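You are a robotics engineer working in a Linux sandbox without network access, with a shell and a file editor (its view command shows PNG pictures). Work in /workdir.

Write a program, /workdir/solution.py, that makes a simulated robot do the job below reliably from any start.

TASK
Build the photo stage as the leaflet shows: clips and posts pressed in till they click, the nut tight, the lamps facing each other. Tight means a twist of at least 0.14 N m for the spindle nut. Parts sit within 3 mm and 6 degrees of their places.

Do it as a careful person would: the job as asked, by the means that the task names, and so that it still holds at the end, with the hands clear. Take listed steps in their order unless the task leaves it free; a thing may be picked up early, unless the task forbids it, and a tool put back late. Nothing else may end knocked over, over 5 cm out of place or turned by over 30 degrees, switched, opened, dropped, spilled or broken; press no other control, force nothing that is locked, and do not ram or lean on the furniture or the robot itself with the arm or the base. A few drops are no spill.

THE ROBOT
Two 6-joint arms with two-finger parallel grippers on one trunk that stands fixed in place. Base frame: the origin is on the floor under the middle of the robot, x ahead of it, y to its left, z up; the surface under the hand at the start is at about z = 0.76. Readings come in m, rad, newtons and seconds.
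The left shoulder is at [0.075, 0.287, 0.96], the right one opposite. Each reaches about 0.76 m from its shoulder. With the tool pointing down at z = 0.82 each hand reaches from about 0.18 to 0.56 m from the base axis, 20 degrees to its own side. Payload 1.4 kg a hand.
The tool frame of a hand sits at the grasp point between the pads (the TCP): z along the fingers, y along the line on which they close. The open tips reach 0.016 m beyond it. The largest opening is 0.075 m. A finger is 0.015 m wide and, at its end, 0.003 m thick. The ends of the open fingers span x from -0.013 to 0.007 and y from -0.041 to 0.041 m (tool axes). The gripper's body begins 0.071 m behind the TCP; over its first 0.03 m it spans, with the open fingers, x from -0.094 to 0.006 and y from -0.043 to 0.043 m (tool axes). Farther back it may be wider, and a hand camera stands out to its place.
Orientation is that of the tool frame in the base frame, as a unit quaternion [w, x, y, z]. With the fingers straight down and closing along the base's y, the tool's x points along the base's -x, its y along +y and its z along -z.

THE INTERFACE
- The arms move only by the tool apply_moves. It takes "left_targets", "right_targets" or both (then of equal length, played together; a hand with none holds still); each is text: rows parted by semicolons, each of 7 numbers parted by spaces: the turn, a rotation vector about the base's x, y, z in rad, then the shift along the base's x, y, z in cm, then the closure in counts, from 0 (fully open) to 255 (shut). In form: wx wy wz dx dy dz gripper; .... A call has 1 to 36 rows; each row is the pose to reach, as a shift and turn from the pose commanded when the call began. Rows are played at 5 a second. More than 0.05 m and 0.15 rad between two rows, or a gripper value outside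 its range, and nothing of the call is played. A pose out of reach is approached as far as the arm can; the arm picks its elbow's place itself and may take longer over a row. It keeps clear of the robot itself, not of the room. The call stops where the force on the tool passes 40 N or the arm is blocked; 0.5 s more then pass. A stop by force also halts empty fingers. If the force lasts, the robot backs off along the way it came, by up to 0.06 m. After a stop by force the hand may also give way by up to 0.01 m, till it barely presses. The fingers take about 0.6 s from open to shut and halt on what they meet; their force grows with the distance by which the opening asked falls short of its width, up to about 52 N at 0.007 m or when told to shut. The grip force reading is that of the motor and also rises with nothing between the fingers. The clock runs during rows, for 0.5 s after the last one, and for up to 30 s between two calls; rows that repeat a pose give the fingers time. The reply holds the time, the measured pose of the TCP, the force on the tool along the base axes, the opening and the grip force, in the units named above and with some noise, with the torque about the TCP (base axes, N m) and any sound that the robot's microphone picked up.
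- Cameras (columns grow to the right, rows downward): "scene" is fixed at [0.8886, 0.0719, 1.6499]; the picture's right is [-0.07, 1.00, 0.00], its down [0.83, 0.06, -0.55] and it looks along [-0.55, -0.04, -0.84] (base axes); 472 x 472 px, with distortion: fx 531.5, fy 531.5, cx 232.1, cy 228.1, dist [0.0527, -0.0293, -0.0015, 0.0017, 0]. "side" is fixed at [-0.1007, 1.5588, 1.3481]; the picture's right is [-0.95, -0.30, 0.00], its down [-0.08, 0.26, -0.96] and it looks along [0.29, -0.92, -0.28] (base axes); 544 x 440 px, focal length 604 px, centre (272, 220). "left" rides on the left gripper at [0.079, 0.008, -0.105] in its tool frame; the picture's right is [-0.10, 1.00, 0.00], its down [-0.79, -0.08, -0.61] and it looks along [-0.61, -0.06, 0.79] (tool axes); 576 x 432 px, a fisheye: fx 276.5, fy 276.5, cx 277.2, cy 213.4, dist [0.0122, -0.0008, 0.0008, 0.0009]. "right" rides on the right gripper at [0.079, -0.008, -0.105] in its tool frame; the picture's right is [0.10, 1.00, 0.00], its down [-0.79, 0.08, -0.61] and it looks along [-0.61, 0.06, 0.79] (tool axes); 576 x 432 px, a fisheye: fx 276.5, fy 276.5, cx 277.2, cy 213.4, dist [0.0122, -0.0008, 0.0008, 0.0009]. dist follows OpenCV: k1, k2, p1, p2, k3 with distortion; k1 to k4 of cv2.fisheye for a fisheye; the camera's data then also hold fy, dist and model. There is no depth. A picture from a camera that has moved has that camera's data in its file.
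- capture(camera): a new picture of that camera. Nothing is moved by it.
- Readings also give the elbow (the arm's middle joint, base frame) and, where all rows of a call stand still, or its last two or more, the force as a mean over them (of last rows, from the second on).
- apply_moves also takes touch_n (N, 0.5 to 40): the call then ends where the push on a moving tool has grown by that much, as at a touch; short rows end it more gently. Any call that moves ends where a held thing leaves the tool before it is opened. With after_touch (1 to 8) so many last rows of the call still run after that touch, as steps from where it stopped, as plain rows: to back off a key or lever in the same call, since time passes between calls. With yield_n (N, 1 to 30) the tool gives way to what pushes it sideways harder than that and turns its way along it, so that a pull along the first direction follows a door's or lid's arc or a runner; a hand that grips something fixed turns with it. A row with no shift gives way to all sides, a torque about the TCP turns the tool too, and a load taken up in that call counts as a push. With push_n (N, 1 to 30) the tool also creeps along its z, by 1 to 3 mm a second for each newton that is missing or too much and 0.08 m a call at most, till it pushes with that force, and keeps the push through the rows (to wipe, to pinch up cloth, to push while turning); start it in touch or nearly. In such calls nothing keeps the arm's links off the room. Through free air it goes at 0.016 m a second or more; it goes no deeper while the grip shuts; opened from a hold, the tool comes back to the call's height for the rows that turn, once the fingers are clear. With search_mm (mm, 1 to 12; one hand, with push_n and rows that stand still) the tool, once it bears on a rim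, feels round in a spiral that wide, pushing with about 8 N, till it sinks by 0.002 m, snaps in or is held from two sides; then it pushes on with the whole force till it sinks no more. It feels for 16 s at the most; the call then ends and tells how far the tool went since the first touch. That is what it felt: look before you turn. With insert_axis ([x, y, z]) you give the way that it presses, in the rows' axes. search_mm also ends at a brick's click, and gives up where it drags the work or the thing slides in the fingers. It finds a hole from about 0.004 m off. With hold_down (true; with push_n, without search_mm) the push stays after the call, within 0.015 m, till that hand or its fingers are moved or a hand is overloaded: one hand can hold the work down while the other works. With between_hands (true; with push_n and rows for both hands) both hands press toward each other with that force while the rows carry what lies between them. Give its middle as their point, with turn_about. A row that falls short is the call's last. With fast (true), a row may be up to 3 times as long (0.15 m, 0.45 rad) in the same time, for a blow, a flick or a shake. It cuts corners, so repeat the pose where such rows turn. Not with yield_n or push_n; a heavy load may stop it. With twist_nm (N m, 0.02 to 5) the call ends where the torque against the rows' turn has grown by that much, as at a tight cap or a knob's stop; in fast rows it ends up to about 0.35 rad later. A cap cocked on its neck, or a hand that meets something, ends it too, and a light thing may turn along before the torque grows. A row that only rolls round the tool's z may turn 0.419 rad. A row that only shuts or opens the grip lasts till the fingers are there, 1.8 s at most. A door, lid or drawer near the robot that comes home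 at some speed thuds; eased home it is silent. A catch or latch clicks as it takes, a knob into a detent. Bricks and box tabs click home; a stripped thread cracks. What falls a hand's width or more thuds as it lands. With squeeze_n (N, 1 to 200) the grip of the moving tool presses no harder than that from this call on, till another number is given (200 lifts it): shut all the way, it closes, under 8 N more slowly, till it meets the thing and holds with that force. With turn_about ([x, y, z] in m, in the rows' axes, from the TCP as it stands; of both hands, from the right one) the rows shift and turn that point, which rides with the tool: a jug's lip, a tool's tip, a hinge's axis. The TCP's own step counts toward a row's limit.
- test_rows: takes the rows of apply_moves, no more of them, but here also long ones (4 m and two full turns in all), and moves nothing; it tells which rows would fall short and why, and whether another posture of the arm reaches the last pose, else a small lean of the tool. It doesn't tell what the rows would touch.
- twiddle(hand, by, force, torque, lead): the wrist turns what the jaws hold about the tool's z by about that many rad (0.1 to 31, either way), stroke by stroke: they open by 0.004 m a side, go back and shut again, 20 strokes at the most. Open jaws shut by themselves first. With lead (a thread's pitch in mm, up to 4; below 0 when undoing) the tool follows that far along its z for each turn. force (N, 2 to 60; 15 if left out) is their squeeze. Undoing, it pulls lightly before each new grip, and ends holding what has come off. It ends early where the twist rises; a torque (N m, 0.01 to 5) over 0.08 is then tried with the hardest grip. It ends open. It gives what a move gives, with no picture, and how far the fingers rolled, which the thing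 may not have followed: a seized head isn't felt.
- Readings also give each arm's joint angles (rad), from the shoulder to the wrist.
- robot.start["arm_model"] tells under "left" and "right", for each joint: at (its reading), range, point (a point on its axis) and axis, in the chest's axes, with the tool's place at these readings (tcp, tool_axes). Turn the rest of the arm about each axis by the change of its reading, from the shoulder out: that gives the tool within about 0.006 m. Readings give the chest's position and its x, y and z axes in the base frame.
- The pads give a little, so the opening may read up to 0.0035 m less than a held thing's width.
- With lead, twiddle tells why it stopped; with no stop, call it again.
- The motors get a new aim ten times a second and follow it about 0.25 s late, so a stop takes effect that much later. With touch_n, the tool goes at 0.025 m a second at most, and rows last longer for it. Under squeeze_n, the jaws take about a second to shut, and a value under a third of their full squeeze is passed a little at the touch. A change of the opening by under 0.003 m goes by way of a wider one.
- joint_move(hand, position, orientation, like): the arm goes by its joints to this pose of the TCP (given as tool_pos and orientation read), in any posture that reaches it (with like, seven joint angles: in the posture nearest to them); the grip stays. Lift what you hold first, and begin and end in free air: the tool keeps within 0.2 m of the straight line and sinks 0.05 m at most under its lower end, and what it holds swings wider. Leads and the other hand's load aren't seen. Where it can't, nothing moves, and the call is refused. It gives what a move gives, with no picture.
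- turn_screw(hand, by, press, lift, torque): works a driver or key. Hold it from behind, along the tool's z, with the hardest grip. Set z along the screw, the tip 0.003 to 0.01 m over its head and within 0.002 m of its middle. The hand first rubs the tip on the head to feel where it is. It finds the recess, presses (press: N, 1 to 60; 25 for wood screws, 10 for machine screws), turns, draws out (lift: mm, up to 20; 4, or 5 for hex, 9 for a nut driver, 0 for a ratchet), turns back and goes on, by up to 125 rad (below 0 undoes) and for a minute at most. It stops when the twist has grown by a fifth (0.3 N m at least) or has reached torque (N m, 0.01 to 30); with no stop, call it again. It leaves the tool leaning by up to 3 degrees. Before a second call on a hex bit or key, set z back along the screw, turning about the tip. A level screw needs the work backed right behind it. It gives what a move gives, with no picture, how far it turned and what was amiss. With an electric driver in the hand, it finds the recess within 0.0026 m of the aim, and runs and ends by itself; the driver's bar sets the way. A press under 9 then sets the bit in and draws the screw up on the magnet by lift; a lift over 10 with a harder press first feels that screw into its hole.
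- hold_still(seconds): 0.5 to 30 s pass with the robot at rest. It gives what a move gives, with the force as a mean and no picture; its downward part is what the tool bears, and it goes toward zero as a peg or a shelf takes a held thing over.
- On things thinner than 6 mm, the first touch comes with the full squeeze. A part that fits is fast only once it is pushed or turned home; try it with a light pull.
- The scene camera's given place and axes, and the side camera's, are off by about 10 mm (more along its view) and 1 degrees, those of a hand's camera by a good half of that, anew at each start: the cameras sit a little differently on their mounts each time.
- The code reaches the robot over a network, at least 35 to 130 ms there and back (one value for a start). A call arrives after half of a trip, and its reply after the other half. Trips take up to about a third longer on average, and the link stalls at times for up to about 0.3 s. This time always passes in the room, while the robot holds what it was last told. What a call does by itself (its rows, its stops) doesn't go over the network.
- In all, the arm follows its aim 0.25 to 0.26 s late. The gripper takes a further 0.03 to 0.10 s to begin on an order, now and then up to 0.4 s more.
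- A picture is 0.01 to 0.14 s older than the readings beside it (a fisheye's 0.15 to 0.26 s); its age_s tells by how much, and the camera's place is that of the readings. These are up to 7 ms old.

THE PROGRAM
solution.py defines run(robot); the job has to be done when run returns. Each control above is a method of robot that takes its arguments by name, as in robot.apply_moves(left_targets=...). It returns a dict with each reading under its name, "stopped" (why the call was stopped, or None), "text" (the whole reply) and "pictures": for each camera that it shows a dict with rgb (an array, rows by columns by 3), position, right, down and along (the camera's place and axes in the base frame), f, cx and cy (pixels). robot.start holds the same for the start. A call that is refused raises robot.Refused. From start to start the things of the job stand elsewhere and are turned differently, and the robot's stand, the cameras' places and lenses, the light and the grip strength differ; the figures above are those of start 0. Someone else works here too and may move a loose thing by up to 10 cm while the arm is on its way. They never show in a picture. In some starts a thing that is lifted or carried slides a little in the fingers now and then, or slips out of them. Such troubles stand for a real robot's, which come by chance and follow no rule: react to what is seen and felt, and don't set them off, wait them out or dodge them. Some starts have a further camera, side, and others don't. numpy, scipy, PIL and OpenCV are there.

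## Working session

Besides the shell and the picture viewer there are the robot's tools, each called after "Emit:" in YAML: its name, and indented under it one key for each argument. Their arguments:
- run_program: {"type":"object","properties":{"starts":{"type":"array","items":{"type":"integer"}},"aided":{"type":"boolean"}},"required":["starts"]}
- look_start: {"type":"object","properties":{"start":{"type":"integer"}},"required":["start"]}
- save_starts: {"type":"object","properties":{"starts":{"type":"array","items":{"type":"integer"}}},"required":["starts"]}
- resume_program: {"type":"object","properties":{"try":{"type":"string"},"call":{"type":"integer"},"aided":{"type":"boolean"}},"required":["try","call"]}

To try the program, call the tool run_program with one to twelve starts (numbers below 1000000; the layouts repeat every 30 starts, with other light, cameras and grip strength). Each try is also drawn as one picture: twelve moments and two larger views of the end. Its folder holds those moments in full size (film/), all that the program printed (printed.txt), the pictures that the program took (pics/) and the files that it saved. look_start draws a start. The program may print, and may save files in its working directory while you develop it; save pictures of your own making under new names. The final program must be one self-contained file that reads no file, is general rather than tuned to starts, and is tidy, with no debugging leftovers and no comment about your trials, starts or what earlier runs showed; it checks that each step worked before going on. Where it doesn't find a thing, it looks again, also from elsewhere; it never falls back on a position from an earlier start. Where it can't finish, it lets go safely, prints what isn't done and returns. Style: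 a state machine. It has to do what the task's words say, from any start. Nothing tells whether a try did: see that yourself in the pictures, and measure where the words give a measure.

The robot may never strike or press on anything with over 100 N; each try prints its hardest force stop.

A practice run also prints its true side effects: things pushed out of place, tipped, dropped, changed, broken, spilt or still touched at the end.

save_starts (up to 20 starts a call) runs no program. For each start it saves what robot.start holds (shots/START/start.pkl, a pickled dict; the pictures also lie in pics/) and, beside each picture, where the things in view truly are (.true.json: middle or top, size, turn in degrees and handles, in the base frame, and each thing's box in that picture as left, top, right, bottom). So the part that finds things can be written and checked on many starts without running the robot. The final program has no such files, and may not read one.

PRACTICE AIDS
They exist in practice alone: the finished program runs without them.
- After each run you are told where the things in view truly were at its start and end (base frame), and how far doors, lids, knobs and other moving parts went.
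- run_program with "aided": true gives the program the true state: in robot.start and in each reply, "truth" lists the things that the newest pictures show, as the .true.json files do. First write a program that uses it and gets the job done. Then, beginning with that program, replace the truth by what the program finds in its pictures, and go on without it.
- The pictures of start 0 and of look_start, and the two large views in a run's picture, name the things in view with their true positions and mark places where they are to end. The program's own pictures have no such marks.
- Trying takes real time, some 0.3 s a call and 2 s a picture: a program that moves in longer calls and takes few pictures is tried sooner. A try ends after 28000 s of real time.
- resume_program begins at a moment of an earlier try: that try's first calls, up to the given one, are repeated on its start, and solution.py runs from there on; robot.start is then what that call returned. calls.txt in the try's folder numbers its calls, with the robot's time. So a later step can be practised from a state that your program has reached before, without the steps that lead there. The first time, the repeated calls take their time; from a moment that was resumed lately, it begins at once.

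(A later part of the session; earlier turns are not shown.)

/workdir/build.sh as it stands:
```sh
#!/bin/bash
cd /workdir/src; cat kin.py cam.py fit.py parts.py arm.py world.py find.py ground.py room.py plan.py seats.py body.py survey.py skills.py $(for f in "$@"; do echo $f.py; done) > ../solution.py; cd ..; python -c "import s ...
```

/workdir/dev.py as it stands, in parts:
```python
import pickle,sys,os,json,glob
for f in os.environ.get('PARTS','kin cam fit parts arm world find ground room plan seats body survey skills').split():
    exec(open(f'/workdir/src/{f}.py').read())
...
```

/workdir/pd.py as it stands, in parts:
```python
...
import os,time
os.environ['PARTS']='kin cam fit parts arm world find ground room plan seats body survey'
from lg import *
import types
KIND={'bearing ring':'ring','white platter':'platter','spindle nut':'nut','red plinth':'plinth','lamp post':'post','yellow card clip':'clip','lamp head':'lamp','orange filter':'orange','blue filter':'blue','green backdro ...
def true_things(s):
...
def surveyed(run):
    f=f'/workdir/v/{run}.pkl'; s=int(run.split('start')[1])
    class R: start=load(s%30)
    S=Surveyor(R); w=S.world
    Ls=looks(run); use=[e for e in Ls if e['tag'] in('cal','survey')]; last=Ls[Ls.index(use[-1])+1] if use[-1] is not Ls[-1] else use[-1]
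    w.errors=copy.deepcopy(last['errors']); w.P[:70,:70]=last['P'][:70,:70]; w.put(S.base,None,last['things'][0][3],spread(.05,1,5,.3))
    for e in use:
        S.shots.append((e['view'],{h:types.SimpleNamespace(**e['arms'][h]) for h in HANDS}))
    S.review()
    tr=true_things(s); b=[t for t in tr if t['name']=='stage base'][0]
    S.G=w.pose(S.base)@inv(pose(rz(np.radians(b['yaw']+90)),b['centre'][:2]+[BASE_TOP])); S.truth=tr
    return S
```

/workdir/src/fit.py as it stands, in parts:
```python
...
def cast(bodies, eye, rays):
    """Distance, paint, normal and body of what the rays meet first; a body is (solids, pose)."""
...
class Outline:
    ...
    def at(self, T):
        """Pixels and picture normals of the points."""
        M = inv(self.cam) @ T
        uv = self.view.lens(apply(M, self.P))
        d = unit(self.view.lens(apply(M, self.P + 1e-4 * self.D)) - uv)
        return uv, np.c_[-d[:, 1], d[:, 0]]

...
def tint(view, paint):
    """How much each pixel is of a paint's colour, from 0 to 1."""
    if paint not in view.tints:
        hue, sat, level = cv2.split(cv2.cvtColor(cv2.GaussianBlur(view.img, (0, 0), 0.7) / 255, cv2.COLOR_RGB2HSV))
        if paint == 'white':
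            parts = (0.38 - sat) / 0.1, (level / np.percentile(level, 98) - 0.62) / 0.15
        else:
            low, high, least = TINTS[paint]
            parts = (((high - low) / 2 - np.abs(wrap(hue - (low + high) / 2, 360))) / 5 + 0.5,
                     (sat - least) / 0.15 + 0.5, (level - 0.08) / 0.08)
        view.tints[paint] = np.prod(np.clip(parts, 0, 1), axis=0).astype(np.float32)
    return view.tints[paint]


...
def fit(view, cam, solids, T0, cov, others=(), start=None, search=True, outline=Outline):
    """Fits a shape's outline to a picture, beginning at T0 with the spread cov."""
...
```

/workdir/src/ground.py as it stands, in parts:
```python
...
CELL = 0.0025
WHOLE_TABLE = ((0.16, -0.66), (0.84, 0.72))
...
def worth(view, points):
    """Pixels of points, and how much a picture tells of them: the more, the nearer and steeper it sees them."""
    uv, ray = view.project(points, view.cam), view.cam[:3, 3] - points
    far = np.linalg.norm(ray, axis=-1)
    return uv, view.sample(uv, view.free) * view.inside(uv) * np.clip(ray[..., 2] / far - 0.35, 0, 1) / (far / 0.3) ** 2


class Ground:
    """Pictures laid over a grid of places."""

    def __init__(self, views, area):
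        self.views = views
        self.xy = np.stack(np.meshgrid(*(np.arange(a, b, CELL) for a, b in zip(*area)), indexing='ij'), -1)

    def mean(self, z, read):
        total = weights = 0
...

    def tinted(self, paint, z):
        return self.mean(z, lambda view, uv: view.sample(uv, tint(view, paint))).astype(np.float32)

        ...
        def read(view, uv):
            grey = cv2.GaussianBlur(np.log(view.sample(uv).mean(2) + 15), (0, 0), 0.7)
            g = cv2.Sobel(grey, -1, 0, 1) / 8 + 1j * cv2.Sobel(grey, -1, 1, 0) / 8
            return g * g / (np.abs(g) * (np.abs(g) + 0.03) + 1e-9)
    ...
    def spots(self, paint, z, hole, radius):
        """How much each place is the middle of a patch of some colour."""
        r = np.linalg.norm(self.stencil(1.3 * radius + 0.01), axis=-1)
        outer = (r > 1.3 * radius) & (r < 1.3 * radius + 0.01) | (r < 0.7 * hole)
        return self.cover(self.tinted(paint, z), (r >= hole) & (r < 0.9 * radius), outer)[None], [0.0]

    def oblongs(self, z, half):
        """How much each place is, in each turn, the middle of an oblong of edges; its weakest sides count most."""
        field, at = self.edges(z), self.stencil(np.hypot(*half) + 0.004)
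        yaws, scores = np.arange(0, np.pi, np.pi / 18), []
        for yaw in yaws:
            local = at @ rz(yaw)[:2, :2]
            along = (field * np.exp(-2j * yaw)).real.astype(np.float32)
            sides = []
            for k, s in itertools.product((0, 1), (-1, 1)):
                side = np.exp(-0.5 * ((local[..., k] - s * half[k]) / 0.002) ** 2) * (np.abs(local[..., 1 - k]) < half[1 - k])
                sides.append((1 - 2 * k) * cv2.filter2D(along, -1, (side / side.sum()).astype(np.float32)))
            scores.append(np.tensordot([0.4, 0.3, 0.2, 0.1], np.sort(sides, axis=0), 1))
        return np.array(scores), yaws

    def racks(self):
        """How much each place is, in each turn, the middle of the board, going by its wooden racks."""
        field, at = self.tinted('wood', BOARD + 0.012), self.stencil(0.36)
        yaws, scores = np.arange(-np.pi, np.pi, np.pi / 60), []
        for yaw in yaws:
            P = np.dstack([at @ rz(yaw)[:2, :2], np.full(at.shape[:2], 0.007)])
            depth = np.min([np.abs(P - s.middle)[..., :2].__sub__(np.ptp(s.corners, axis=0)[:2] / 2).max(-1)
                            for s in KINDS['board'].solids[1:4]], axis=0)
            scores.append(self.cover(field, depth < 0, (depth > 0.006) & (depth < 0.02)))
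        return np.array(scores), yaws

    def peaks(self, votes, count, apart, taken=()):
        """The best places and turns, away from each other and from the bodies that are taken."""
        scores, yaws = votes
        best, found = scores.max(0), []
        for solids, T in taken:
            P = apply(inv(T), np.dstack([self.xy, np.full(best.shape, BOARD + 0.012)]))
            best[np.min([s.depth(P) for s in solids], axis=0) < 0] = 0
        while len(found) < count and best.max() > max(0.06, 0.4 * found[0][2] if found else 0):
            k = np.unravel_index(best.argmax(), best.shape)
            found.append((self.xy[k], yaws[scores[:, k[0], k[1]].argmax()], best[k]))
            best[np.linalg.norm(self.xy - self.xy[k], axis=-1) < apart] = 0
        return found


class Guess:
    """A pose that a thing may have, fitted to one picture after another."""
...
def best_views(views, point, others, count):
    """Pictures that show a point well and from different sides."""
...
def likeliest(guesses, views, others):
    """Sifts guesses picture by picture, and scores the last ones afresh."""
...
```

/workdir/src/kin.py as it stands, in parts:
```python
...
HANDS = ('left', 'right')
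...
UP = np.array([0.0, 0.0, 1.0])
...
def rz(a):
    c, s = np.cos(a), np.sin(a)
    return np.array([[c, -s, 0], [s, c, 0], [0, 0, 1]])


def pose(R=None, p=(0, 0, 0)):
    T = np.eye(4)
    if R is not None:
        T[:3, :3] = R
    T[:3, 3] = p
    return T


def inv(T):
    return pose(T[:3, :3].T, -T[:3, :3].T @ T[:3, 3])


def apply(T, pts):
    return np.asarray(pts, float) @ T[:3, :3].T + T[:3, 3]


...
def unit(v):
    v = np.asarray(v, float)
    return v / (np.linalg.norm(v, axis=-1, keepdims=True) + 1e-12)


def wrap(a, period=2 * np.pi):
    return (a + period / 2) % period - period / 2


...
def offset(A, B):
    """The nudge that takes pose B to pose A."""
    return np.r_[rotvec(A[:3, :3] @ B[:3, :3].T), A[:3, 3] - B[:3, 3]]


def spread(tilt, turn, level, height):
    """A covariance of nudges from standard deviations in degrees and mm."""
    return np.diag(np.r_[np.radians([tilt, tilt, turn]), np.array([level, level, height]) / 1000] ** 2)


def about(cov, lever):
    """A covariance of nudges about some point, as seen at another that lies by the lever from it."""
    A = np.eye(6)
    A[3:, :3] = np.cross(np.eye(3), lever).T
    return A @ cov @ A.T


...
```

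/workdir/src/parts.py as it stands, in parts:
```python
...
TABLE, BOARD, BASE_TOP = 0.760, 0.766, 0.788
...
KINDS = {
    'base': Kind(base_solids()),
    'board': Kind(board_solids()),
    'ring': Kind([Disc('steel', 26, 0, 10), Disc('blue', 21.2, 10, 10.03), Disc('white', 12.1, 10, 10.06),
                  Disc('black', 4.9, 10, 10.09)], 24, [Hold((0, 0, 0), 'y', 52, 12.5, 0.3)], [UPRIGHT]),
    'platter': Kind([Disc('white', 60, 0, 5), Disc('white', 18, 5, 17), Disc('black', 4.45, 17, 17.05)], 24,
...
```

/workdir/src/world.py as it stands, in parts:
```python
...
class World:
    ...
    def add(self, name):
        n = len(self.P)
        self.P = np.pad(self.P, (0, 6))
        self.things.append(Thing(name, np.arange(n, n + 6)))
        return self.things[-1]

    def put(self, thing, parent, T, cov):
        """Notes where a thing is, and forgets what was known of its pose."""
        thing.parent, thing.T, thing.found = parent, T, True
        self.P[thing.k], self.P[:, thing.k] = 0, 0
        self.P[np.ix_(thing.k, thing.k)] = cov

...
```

View /workdir/v/a.png

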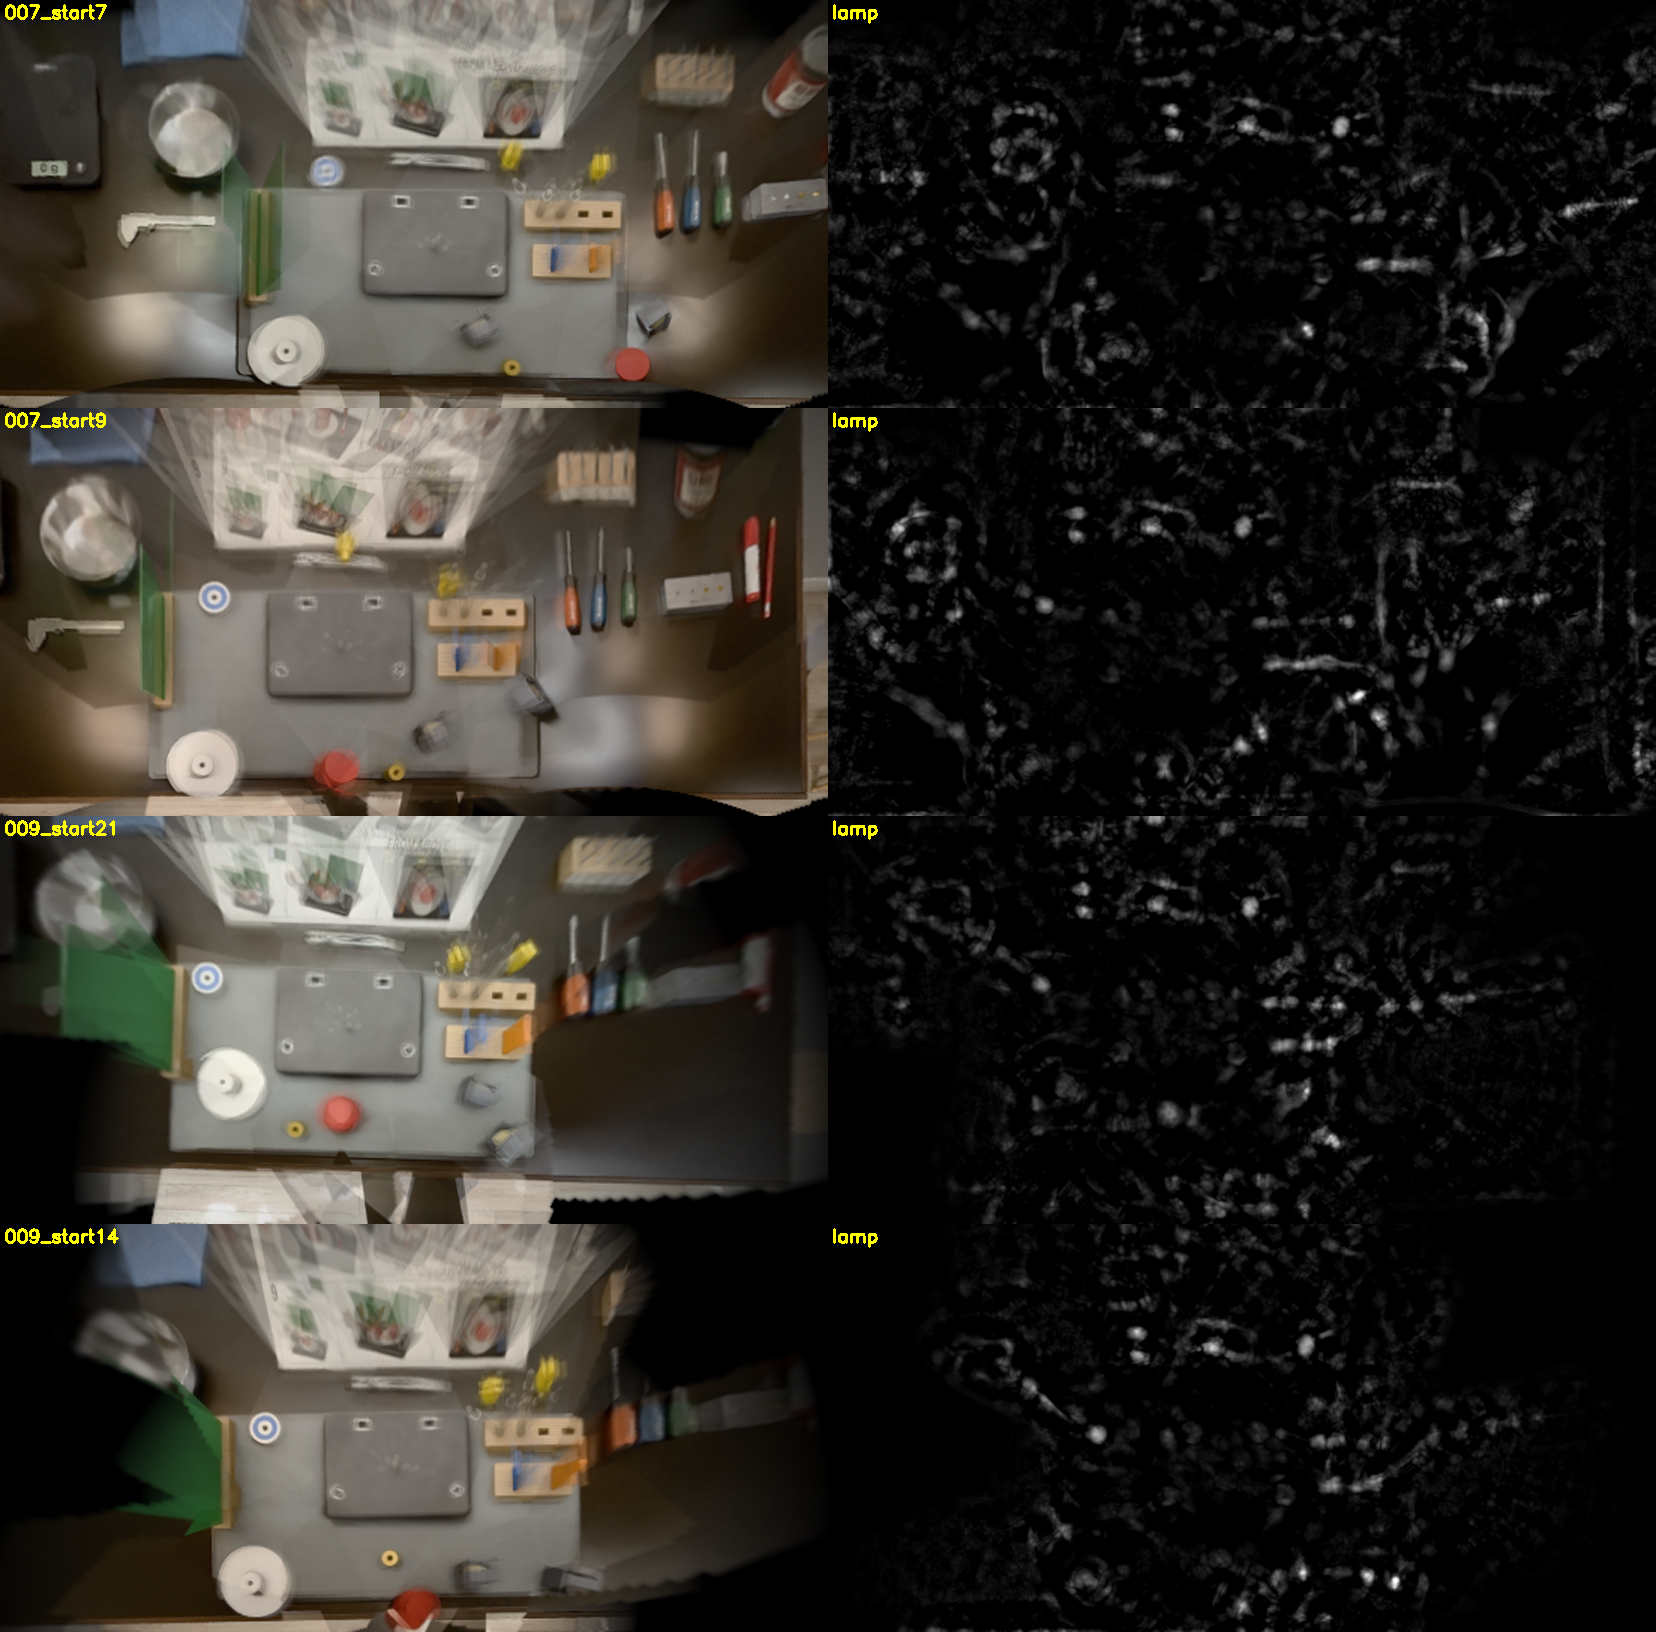

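```bash
cd /workdir && python - <<'E'
s=open('src/fit.py').read()
s=s.replace("""        if paint == 'white':
            parts = (0.38 - sat) / 0.1, (level / np.percentile(level, 98) - 0.62) / 0.15
""","""        if paint == 'white':
            parts = (0.38 - sat) / 0.1, (level / np.percentile(level, 98) - 0.62) / 0.15
        elif paint == 'grey':
            parts = (0.45 - sat) / 0.12, (0.95 - level / np.percentile(level, 98)) / 0.15
""")
open('src/fit.py','w').write(s)
s=open('src/ground.py').read()
a=s.index('class Ground'); b=s.index('    def tinted')
s=s[:a]+'''def floor_at(bodies, xy):
    """The height of what lies under some places."""
    eye = np.array([0.45, 0.0, 100.0])
    rays = unit(np.c_[xy.reshape(-1, 2), np.full(xy.size // 2, BOARD)] - eye)
    return np.maximum(eye[2] + cast(bodies, eye, rays)[0] * rays[:, 2], TABLE).reshape(xy.shape[:-1])


class Ground:
    """Pictures laid over a grid of places, at some height over the bodies that bear things."""

    def __init__(self, views, area, bodies=()):
        self.views = views
        self.xy = np.stack(np.meshgrid(*(np.arange(a, b, CELL) for a, b in zip(*area)), indexing='ij'), -1)
        self.floor = floor_at(bodies, self.xy)

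    def mean(self, z, read):
        total = weights = 0
        for view in self.views:
            uv, weight = worth(view, np.dstack([self.xy, self.floor + z]))
            total, weights = total + weight * read(view, uv), weights + weight
        return total / (weights + 0.03)

'''+s[b:]
s=s.replace("""        return np.array(scores), yaws

    def racks""","""        r = np.linalg.norm(at, axis=-1) < min(half)
        return np.array(scores) * cv2.filter2D(self.tinted('grey', z), -1, r / r.sum()) ** 2, yaws

    def racks""")
s=s.replace("self.tinted('wood', BOARD + 0.012)","self.tinted('wood', 0.019)")
s=s.replace("""            P = np.dstack([at @ rz(yaw)[:2, :2], np.full(at.shape[:2], 0.007)])
            depth = np.min([np.abs(P - s.middle)[..., :2].__sub__(np.ptp(s.corners, axis=0)[:2] / 2).max(-1)
                            for s in KINDS['board'].solids[1:4]], axis=0)
""","""            depth = np.min([(np.abs(at @ rz(yaw)[:2, :2] - s.middle[:2]) - np.ptp(s.corners, axis=0)[:2] / 2).max(-1)
                            for s in KINDS['board'].solids[1:4]], axis=0)
""")
a=s.index('    def peaks'); b=s.index('        while len(found)')
s=s[:a]+'''    def peaks(self, votes, count, apart, taken=()):
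        """The best places and turns, away from each other and from the (point, radius) that are taken."""
        scores, yaws = votes
        best, found = scores.max(0) * (self.floor < BASE_TOP + 0.04), []
        for point, radius in taken:
            best[np.linalg.norm(self.xy - point[:2], axis=-1) < radius] = 0
'''+s[b:]
s=s.replace("found.append((self.xy[k],","found.append((np.r_[self.xy[k], self.floor[k]],")
open('src/ground.py','w').write(s)
E
cat > src/search.py <<'E'


# ---------------------------------------------------------------- finding the kit and its parts

# kind: (paint, height of its patch, radius of the patch's hole, radius of the patch)
PATCHES = {'ring': ('blue', 0.009, 0.0121, 0.0235), 'platter': ('white', 0.005, 0, 0.06), 'nut': ('brass', 0.008, 0, 0.013),
           'plinth': ('red', 0.02, 0, 0.027), 'clip': ('yellow', 0.012, 0, 0.015), 'orange': ('orange', 0.005, 0, 0.022),
           'blue': ('blue', 0.005, 0, 0.022)}
# kind: (height of its outline, half its length, half its width)
OBLONGS = {'lamp': (0.034, 0.018, 0.023), 'post': (0.008, 0.04, 0.007)}
# where the racks hold things, in the board's frame (mm, degrees)
RACKED = {'post': ((112, -172, 2.5, 0), (112, -208, 2.5, 0)), 'orange': ((35, -261, 0, 90),), 'blue': ((35, -197, 0, 90),),
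          'backdrop': ((55, 293, 0, 0),)}


class Finder(Surveyor):
    """Finds the kit and its parts in pictures."""

    def standing(self, but=None):
        return [(t.solids, self.world.pose(t)) for t in self.world.things
                if t.found and t is not but and t.parent not in HANDS]

    def bearers(self):
        return [(t.solids, self.world.pose(t)) for t in self.world.things
                if t.found and (t in (self.base, self.board) or t.parent is self.base and t.name == 'platter')]

    def find_board(self, views):
        ground, kind, others, best = Ground(views, WHOLE_TABLE), self.board.kind, self.standing(), None
        for point, yaw, _ in ground.peaks(ground.racks(), 3, 0.04):
            guess = Guess(kind, pose(rz(yaw), np.r_[point[:2], BOARD]), spread(0.1, 1.5, 5, 0.5))
            some = [view for s in kind.solids[1:4] for view in best_views(views, apply(guess.T, s.middle), others, 3)]
            guess = likeliest([guess], some, others) if some else None
            best = guess if guess and (best is None or guess.score > best.score) else best
        if best is not None and best.score > 0.2:
            self.world.put(self.board, None, best.T, spread(0.1, 0.3, 1.5, 0.5))
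        return best

    def in_rack(self, thing, views):
        """The best guess at a thing in a rack's place that is not taken."""
        twins = [self.world.pose(t)[:3, 3] for t in self.world.things if t.found and t.name == thing.name and t is not thing]
        others, guesses = self.standing(thing), []
        for x, y, z, yaw in RACKED.get(thing.name, ()):
            T = self.world.pose(self.board) @ pose(rz(np.radians(yaw)), np.array([x, y, z]) / 1000)
            some = best_views(views, apply(T, thing.kind.middle), others, 5)
            if some and all(np.linalg.norm(T[:3, 3] - twin) > 0.015 for twin in twins):
                tilt = 0.5 if thing.name == 'post' else 2.5
                guesses.append(likeliest([Guess(thing.kind, T, spread(tilt, 1, 1.5, 0.7))], some, others))
        return max(guesses, key=lambda guess: guess.score, default=None)

    def lying_at(self, thing, views, point, yaws=None):
        """The best guess at a thing that lies about a point in any of its ways."""
        kind, others, guesses = thing.kind, self.standing(thing), []
        for rest in kind.rests:
            upright = abs(rest[2, 2]) > 0.9
            period = 2 * np.pi / (len(kind.turns) if upright else 1)
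            for yaw in np.arange(0, period - 0.01, np.pi / 6) if yaws is None else yaws:
                cov = about(spread(5, 9 if yaws is None else 5, 2.5, 3), -rz(yaw) @ rest[:3, :3] @ kind.middle)
                guesses.append(Guess(kind, pose(rz(yaw), point) @ rest, cov))
        some = best_views(views, point + 0.012 * UP, others, 5)
        if not some:
            return None
        best = likeliest(guesses, some, others)
        leaning = Guess(kind, best.T, about(spread(14, 6, 2, 3), -best.T[:3, :3] @ kind.middle))
        leaning = likeliest([leaning], some, others)
        return leaning if leaning.score > best.score + 0.02 else best

    def on_table(self, thing, views, area):
        """Guesses at a thing that lies somewhere in an area, the best first."""
        world, ground = self.world, Ground(views, area, self.bearers())
        if thing.name in OBLONGS:
            votes = ground.oblongs(OBLONGS[thing.name][0], OBLONGS[thing.name][1:])
        elif thing.name in PATCHES:
            votes = ground.spots(*PATCHES[thing.name])
        else:
            return []
        taken = [(apply(world.pose(t), t.kind.middle), min(0.8 * t.kind.size, 0.02)) for t in world.things
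                 if t.found and t.kind.holds and t.parent is None and t is not thing]
        guesses = [self.lying_at(thing, views, point, yaw + np.arange(4) * np.pi / 2 if thing.name in OBLONGS else None)
                   for point, yaw, _ in ground.peaks(votes, 7 if thing.name in OBLONGS else 4, 0.025, taken)]
        return sorted(filter(None, guesses), key=lambda guess: -guess.score)
E
sed -i 's/survey.py skills.py/survey.py search.py skills.py/' build.sh; sed -i "s/body survey skills/body survey search skills/" dev.py; sed -i "s/body survey'/body survey search'/; s/S=Surveyor(R)/S=Finder(R)/" pd.py
cat > q2.py <<'E'
from pd import *
def err(S,name,T):
    K=KINDS[name]; c=apply(inv(S.G)@T,K.middle); t=min([t for t in S.truth if KIND.get(t['name'])==name],key=lambda t:np.linalg.norm(c-t['centre']))
    d=(c-t['centre'])*1000; R=(inv(S.G)@T)[:3,:3]; tilt=np.degrees(np.arccos(R[2,2])); yaw=np.degrees(np.arctan2(R[1,0],R[0,0]))
    if np.linalg.norm(d)>25: return 'FALSE'
    return 'd(%.0f %.0f %.0f) t%.0f/%d'%(*d,tilt,t['tilt'])+('' if K.round else ' y%.0f'%wrap(yaw-t['yaw'],360/len(K.turns)))
for run in sys.argv[1:]:
    S=surveyed(run); w=S.world; V=[v for v,_ in S.shots]; t0=time.time()
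    g=S.find_board(V); b=[t for t in S.truth if 'backdrop' in t['name']][0]
    print(run,'board %.2f'%g.score,(offset(inv(S.G)@g.T,pose(rz(np.radians(b['yaw'])),b['centre'][:2]+[BOARD])@pose(None,[-.055,-.293,0]))*1000).round(1),'%.0fs'%(time.time()-t0))
    for name in 'backdrop post post orange blue platter plinth ring clip nut lamp'.split():
        t0=time.time(); th=w.add(name); gs=[S.in_rack(th,V)] if name in RACKED else S.on_table(th,V,WHOLE_TABLE)
        print('  ',name,' | '.join('%.2f %s'%(g.score,err(S,name,g.T)) for g in gs if g),'%.0fs'%(time.time()-t0),flush=True)
        for g in gs[:2 if name in('clip','lamp') else 1]:
            if g: w.put(th,None,g.T,g.cov); th=w.add(name)
E
export OMP_NUM_THREADS=1; python q2.py 007_start7 009_start21 > v/a.txt & python q2.py 007_start9 009_start14 >v/b.txt; wait; cat v/a.txt v/b.txt
```

```text
007_start7 board 0.58 [-1.2  1.6 -0.7  0.3  1.  -0.7] 12s
   backdrop 1.31 d(-0 -1 -1) t1/2 y-0 0s
   post 0.67 d(-0 0 -1) t0/0 1s
   post 0.66 d(-0 0 -1) t0/0 0s
   orange 1.16 d(0 -0 -0) t2/2 y-0 0s
   blue 1.33 d(0 0 -0) t3/3 y0 0s
   platter 0.77 d(-1 2 0) t0/0 | 0.74 d(0 0 -0) t0/0 | 0.21 d(-16 -4 -0) t9/0 | 0.20 FALSE 3s
   plinth 1.40 d(0 -1 -2) t9/10 | 1.38 d(1 3 -1) t9/10 | 0.43 FALSE 2s
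   ring 0.79 d(0 -0 -1) t1/0 | 0.27 FALSE | 0.22 FALSE | 0.15 FALSE 3s
   clip 1.12 d(0 0 0) t2/0 y0 | 1.12 d(-0 0 0) t1/0 y-1 | 0.71 FALSE | 0.70 d(12 -4 -9) t80/0 y87 28s
   nut 1.34 d(0 0 -1) t2/0 | 0.23 FALSE | 0.15 FALSE | 0.09 FALSE 3s
   lamp 0.67 d(0 0 -1) t0/0 y1 | 0.57 d(0 -0 -0) t0/0 y-0 | 0.55 FALSE | 0.54 FALSE | 0.37 FALSE | 0.33 FALSE | 0.32 FALSE 32s
009_start21 board 0.50 [  2.7   0.5   3.7  -0.  -21.4  -0.3] 10s
   backdrop 0.85 d(-2 -11 0) t7/2 y1 0s
   post 0.38 d(0 16 -1) t0/0 0s
   post 0.28 d(1 -20 -1) t0/0 0s
   orange 0.35 d(1 -17 -1) t6/2 y0 0s
   blue 0.14 d(3 -21 -0) t3/3 y0 0s
   platter 0.78 d(-0 -1 1) t0/0 | 0.30 d(-11 -20 7) t6/0 | 0.10 d(6 21 1) t0/0 | 0.07 d(-19 7 1) t0/0 3s
   plinth 1.24 d(-0 0 -0) t2/0 | 0.27 d(-1 -16 8) t8/0 4s
   ring 0.78 d(0 0 -1) t1/0 | 0.22 FALSE | 0.20 FALSE | 0.18 FALSE 4s
   clip 0.90 d(2 -1 -1) t5/0 y6 | 0.88 FALSE | 0.70 FALSE 17s
   nut 1.37 d(0 0 -1) t1/0 | 0.43 FALSE 3s
   lamp 0.69 d(1 0 -1) t0/0 y-0 | 0.57 d(0 0 -1) t1/0 y0 | 0.34 FALSE | 0.34 FALSE | 0.34 FALSE | 0.31 FALSE | 0.30 FALSE 45s
007_start9 board 0.52 [ 0.2  0.5  2.1  0.2  0.9 -0.9] 12s
   backdrop 1.26 d(-0 -1 -0) t2/2 y-0 0s
   post 0.68 d(0 1 -1) t0/0 1s
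   post 0.64 d(0 1 -1) t0/0 1s
   orange 1.08 d(0 1 -1) t2/2 y-0 1s
   blue 1.31 d(1 0 -1) t3/3 y0 1s
   platter 0.77 d(0 0 -0) t0/0 | 0.33 d(-2 15 -8) t2/0 | 0.28 d(-2 -11 10) t3/0 | 0.12 d(-18 1 -0) t0/0 5s
   plinth 1.34 d(-0 -0 -1) t2/0 | 0.66 d(-0 8 -7) t3/0 | 0.27 d(5 -19 9) t9/0 | 0.23 FALSE 7s
   ring 0.79 d(1 0 -1) t1/0 | 0.45 FALSE | 0.20 FALSE 3s
   clip 1.18 d(-0 1 -0) t1/0 y0 | 1.08 d(1 1 -1) t78/76 y3 | 0.61 FALSE 22s
   nut 1.28 d(0 0 -0) t1/0 | 0.34 FALSE | 0.16 FALSE | 0.00 FALSE 3s
   lamp 0.65 d(0 0 -0) t0/0 y-0 | 0.61 d(1 2 -1) t1/0 y1 | 0.45 FALSE | 0.44 FALSE | 0.40 FALSE | 0.35 FALSE | 0.29 FALSE 35s
009_start14 board 0.45 [  3.3   1.2   1.3   0.6 -14.1  -0.2] 10s
   backdrop 1.31 d(-3 -10 1) t1/2 y2 0s
   post 0.40 d(2 -14 -0) t1/0 1s
   post 0.39 d(-2 -14 -0) t0/0 0s
   orange 0.71 d(3 -12 -1) t1/2 y0 0s
   blue 1.11 d(1 -5 -1) t7/3 y0 0s
   platter 0.81 d(-0 -1 0) t1/0 | 0.13 d(-19 -13 1) t0/0 | 0.12 d(-16 12 1) t0/0 | 0.10 FALSE 4s
   plinth 1.27 d(0 -1 -2) t8/9 | 0.67 d(-7 8 -10) t8/9 | 0.25 d(12 -21 3) t29/9 5s
   ring 0.82 d(1 0 -1) t1/0 | 0.23 FALSE | 0.21 FALSE | 0.14 FALSE 3s
   clip 1.08 d(-1 1 0) t1/0 y-0 | 1.05 d(-1 1 0) t1/0 y0 | 0.72 d(19 -5 -3) t73/0 y73 | 0.48 d(19 -2 -6) t92/0 y44 22s
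   nut 1.31 d(1 -0 -1) t1/0 | 0.60 FALSE | 0.43 FALSE | 0.33 FALSE 4s
   lamp 0.67 d(0 -2 -3) t90/0 y132 | 0.58 d(1 -1 -1) t1/0 y-0 | 0.37 FALSE | 0.36 FALSE 24s
```

```bash
cd /workdir; ls; wc -l src/*.py; cat build.sh
```

```text
build.sh
crop.py
dev.py
fake.py
g1.pkl
g1.py
g10.py
g11.py
g2.py
g3.py
g4.py
g5.py
g6.pkl
g6.py
g7.py
g8.pkl
g8.py
g9.py
h1.py
h2.py
h3.py
k1.py
lg.py
log.pkl
m2.py
mkres.py
mont.py
ov.py
p1.py
p2.py
pd.py
pics
plot.py
q1.py
q2.py
runs
sh.py
shots
sl.py
solution.py
src
src_old
start0
t1.py
tt.py
v
   148 src/arm.py
   152 src/body.py
    69 src/cam.py
    47 src/e1.py
    49 src/e2.py
   103 src/e3.py
    31 src/e4.py
    81 src/e5.py
    71 src/e6.py
    59 src/find.py
   316 src/fit.py
   157 src/ground.py
   198 src/kin.py
   127 src/parts.py
   272 src/plan.py
    38 src/rec.py
   119 src/room.py
    80 src/search.py
    26 src/seats.py
   246 src/skills.py
    10 src/state.py
   101 src/survey.py
   162 src/world.py
  2662 total
#!/bin/bash
cd /workdir/src; cat kin.py cam.py fit.py parts.py arm.py world.py find.py ground.py room.py plan.py seats.py body.py survey.py search.py skills.py $(for f in "$@"; do echo $f.py; done) > ../solution.py; cd ..; python -c "import solution"
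```

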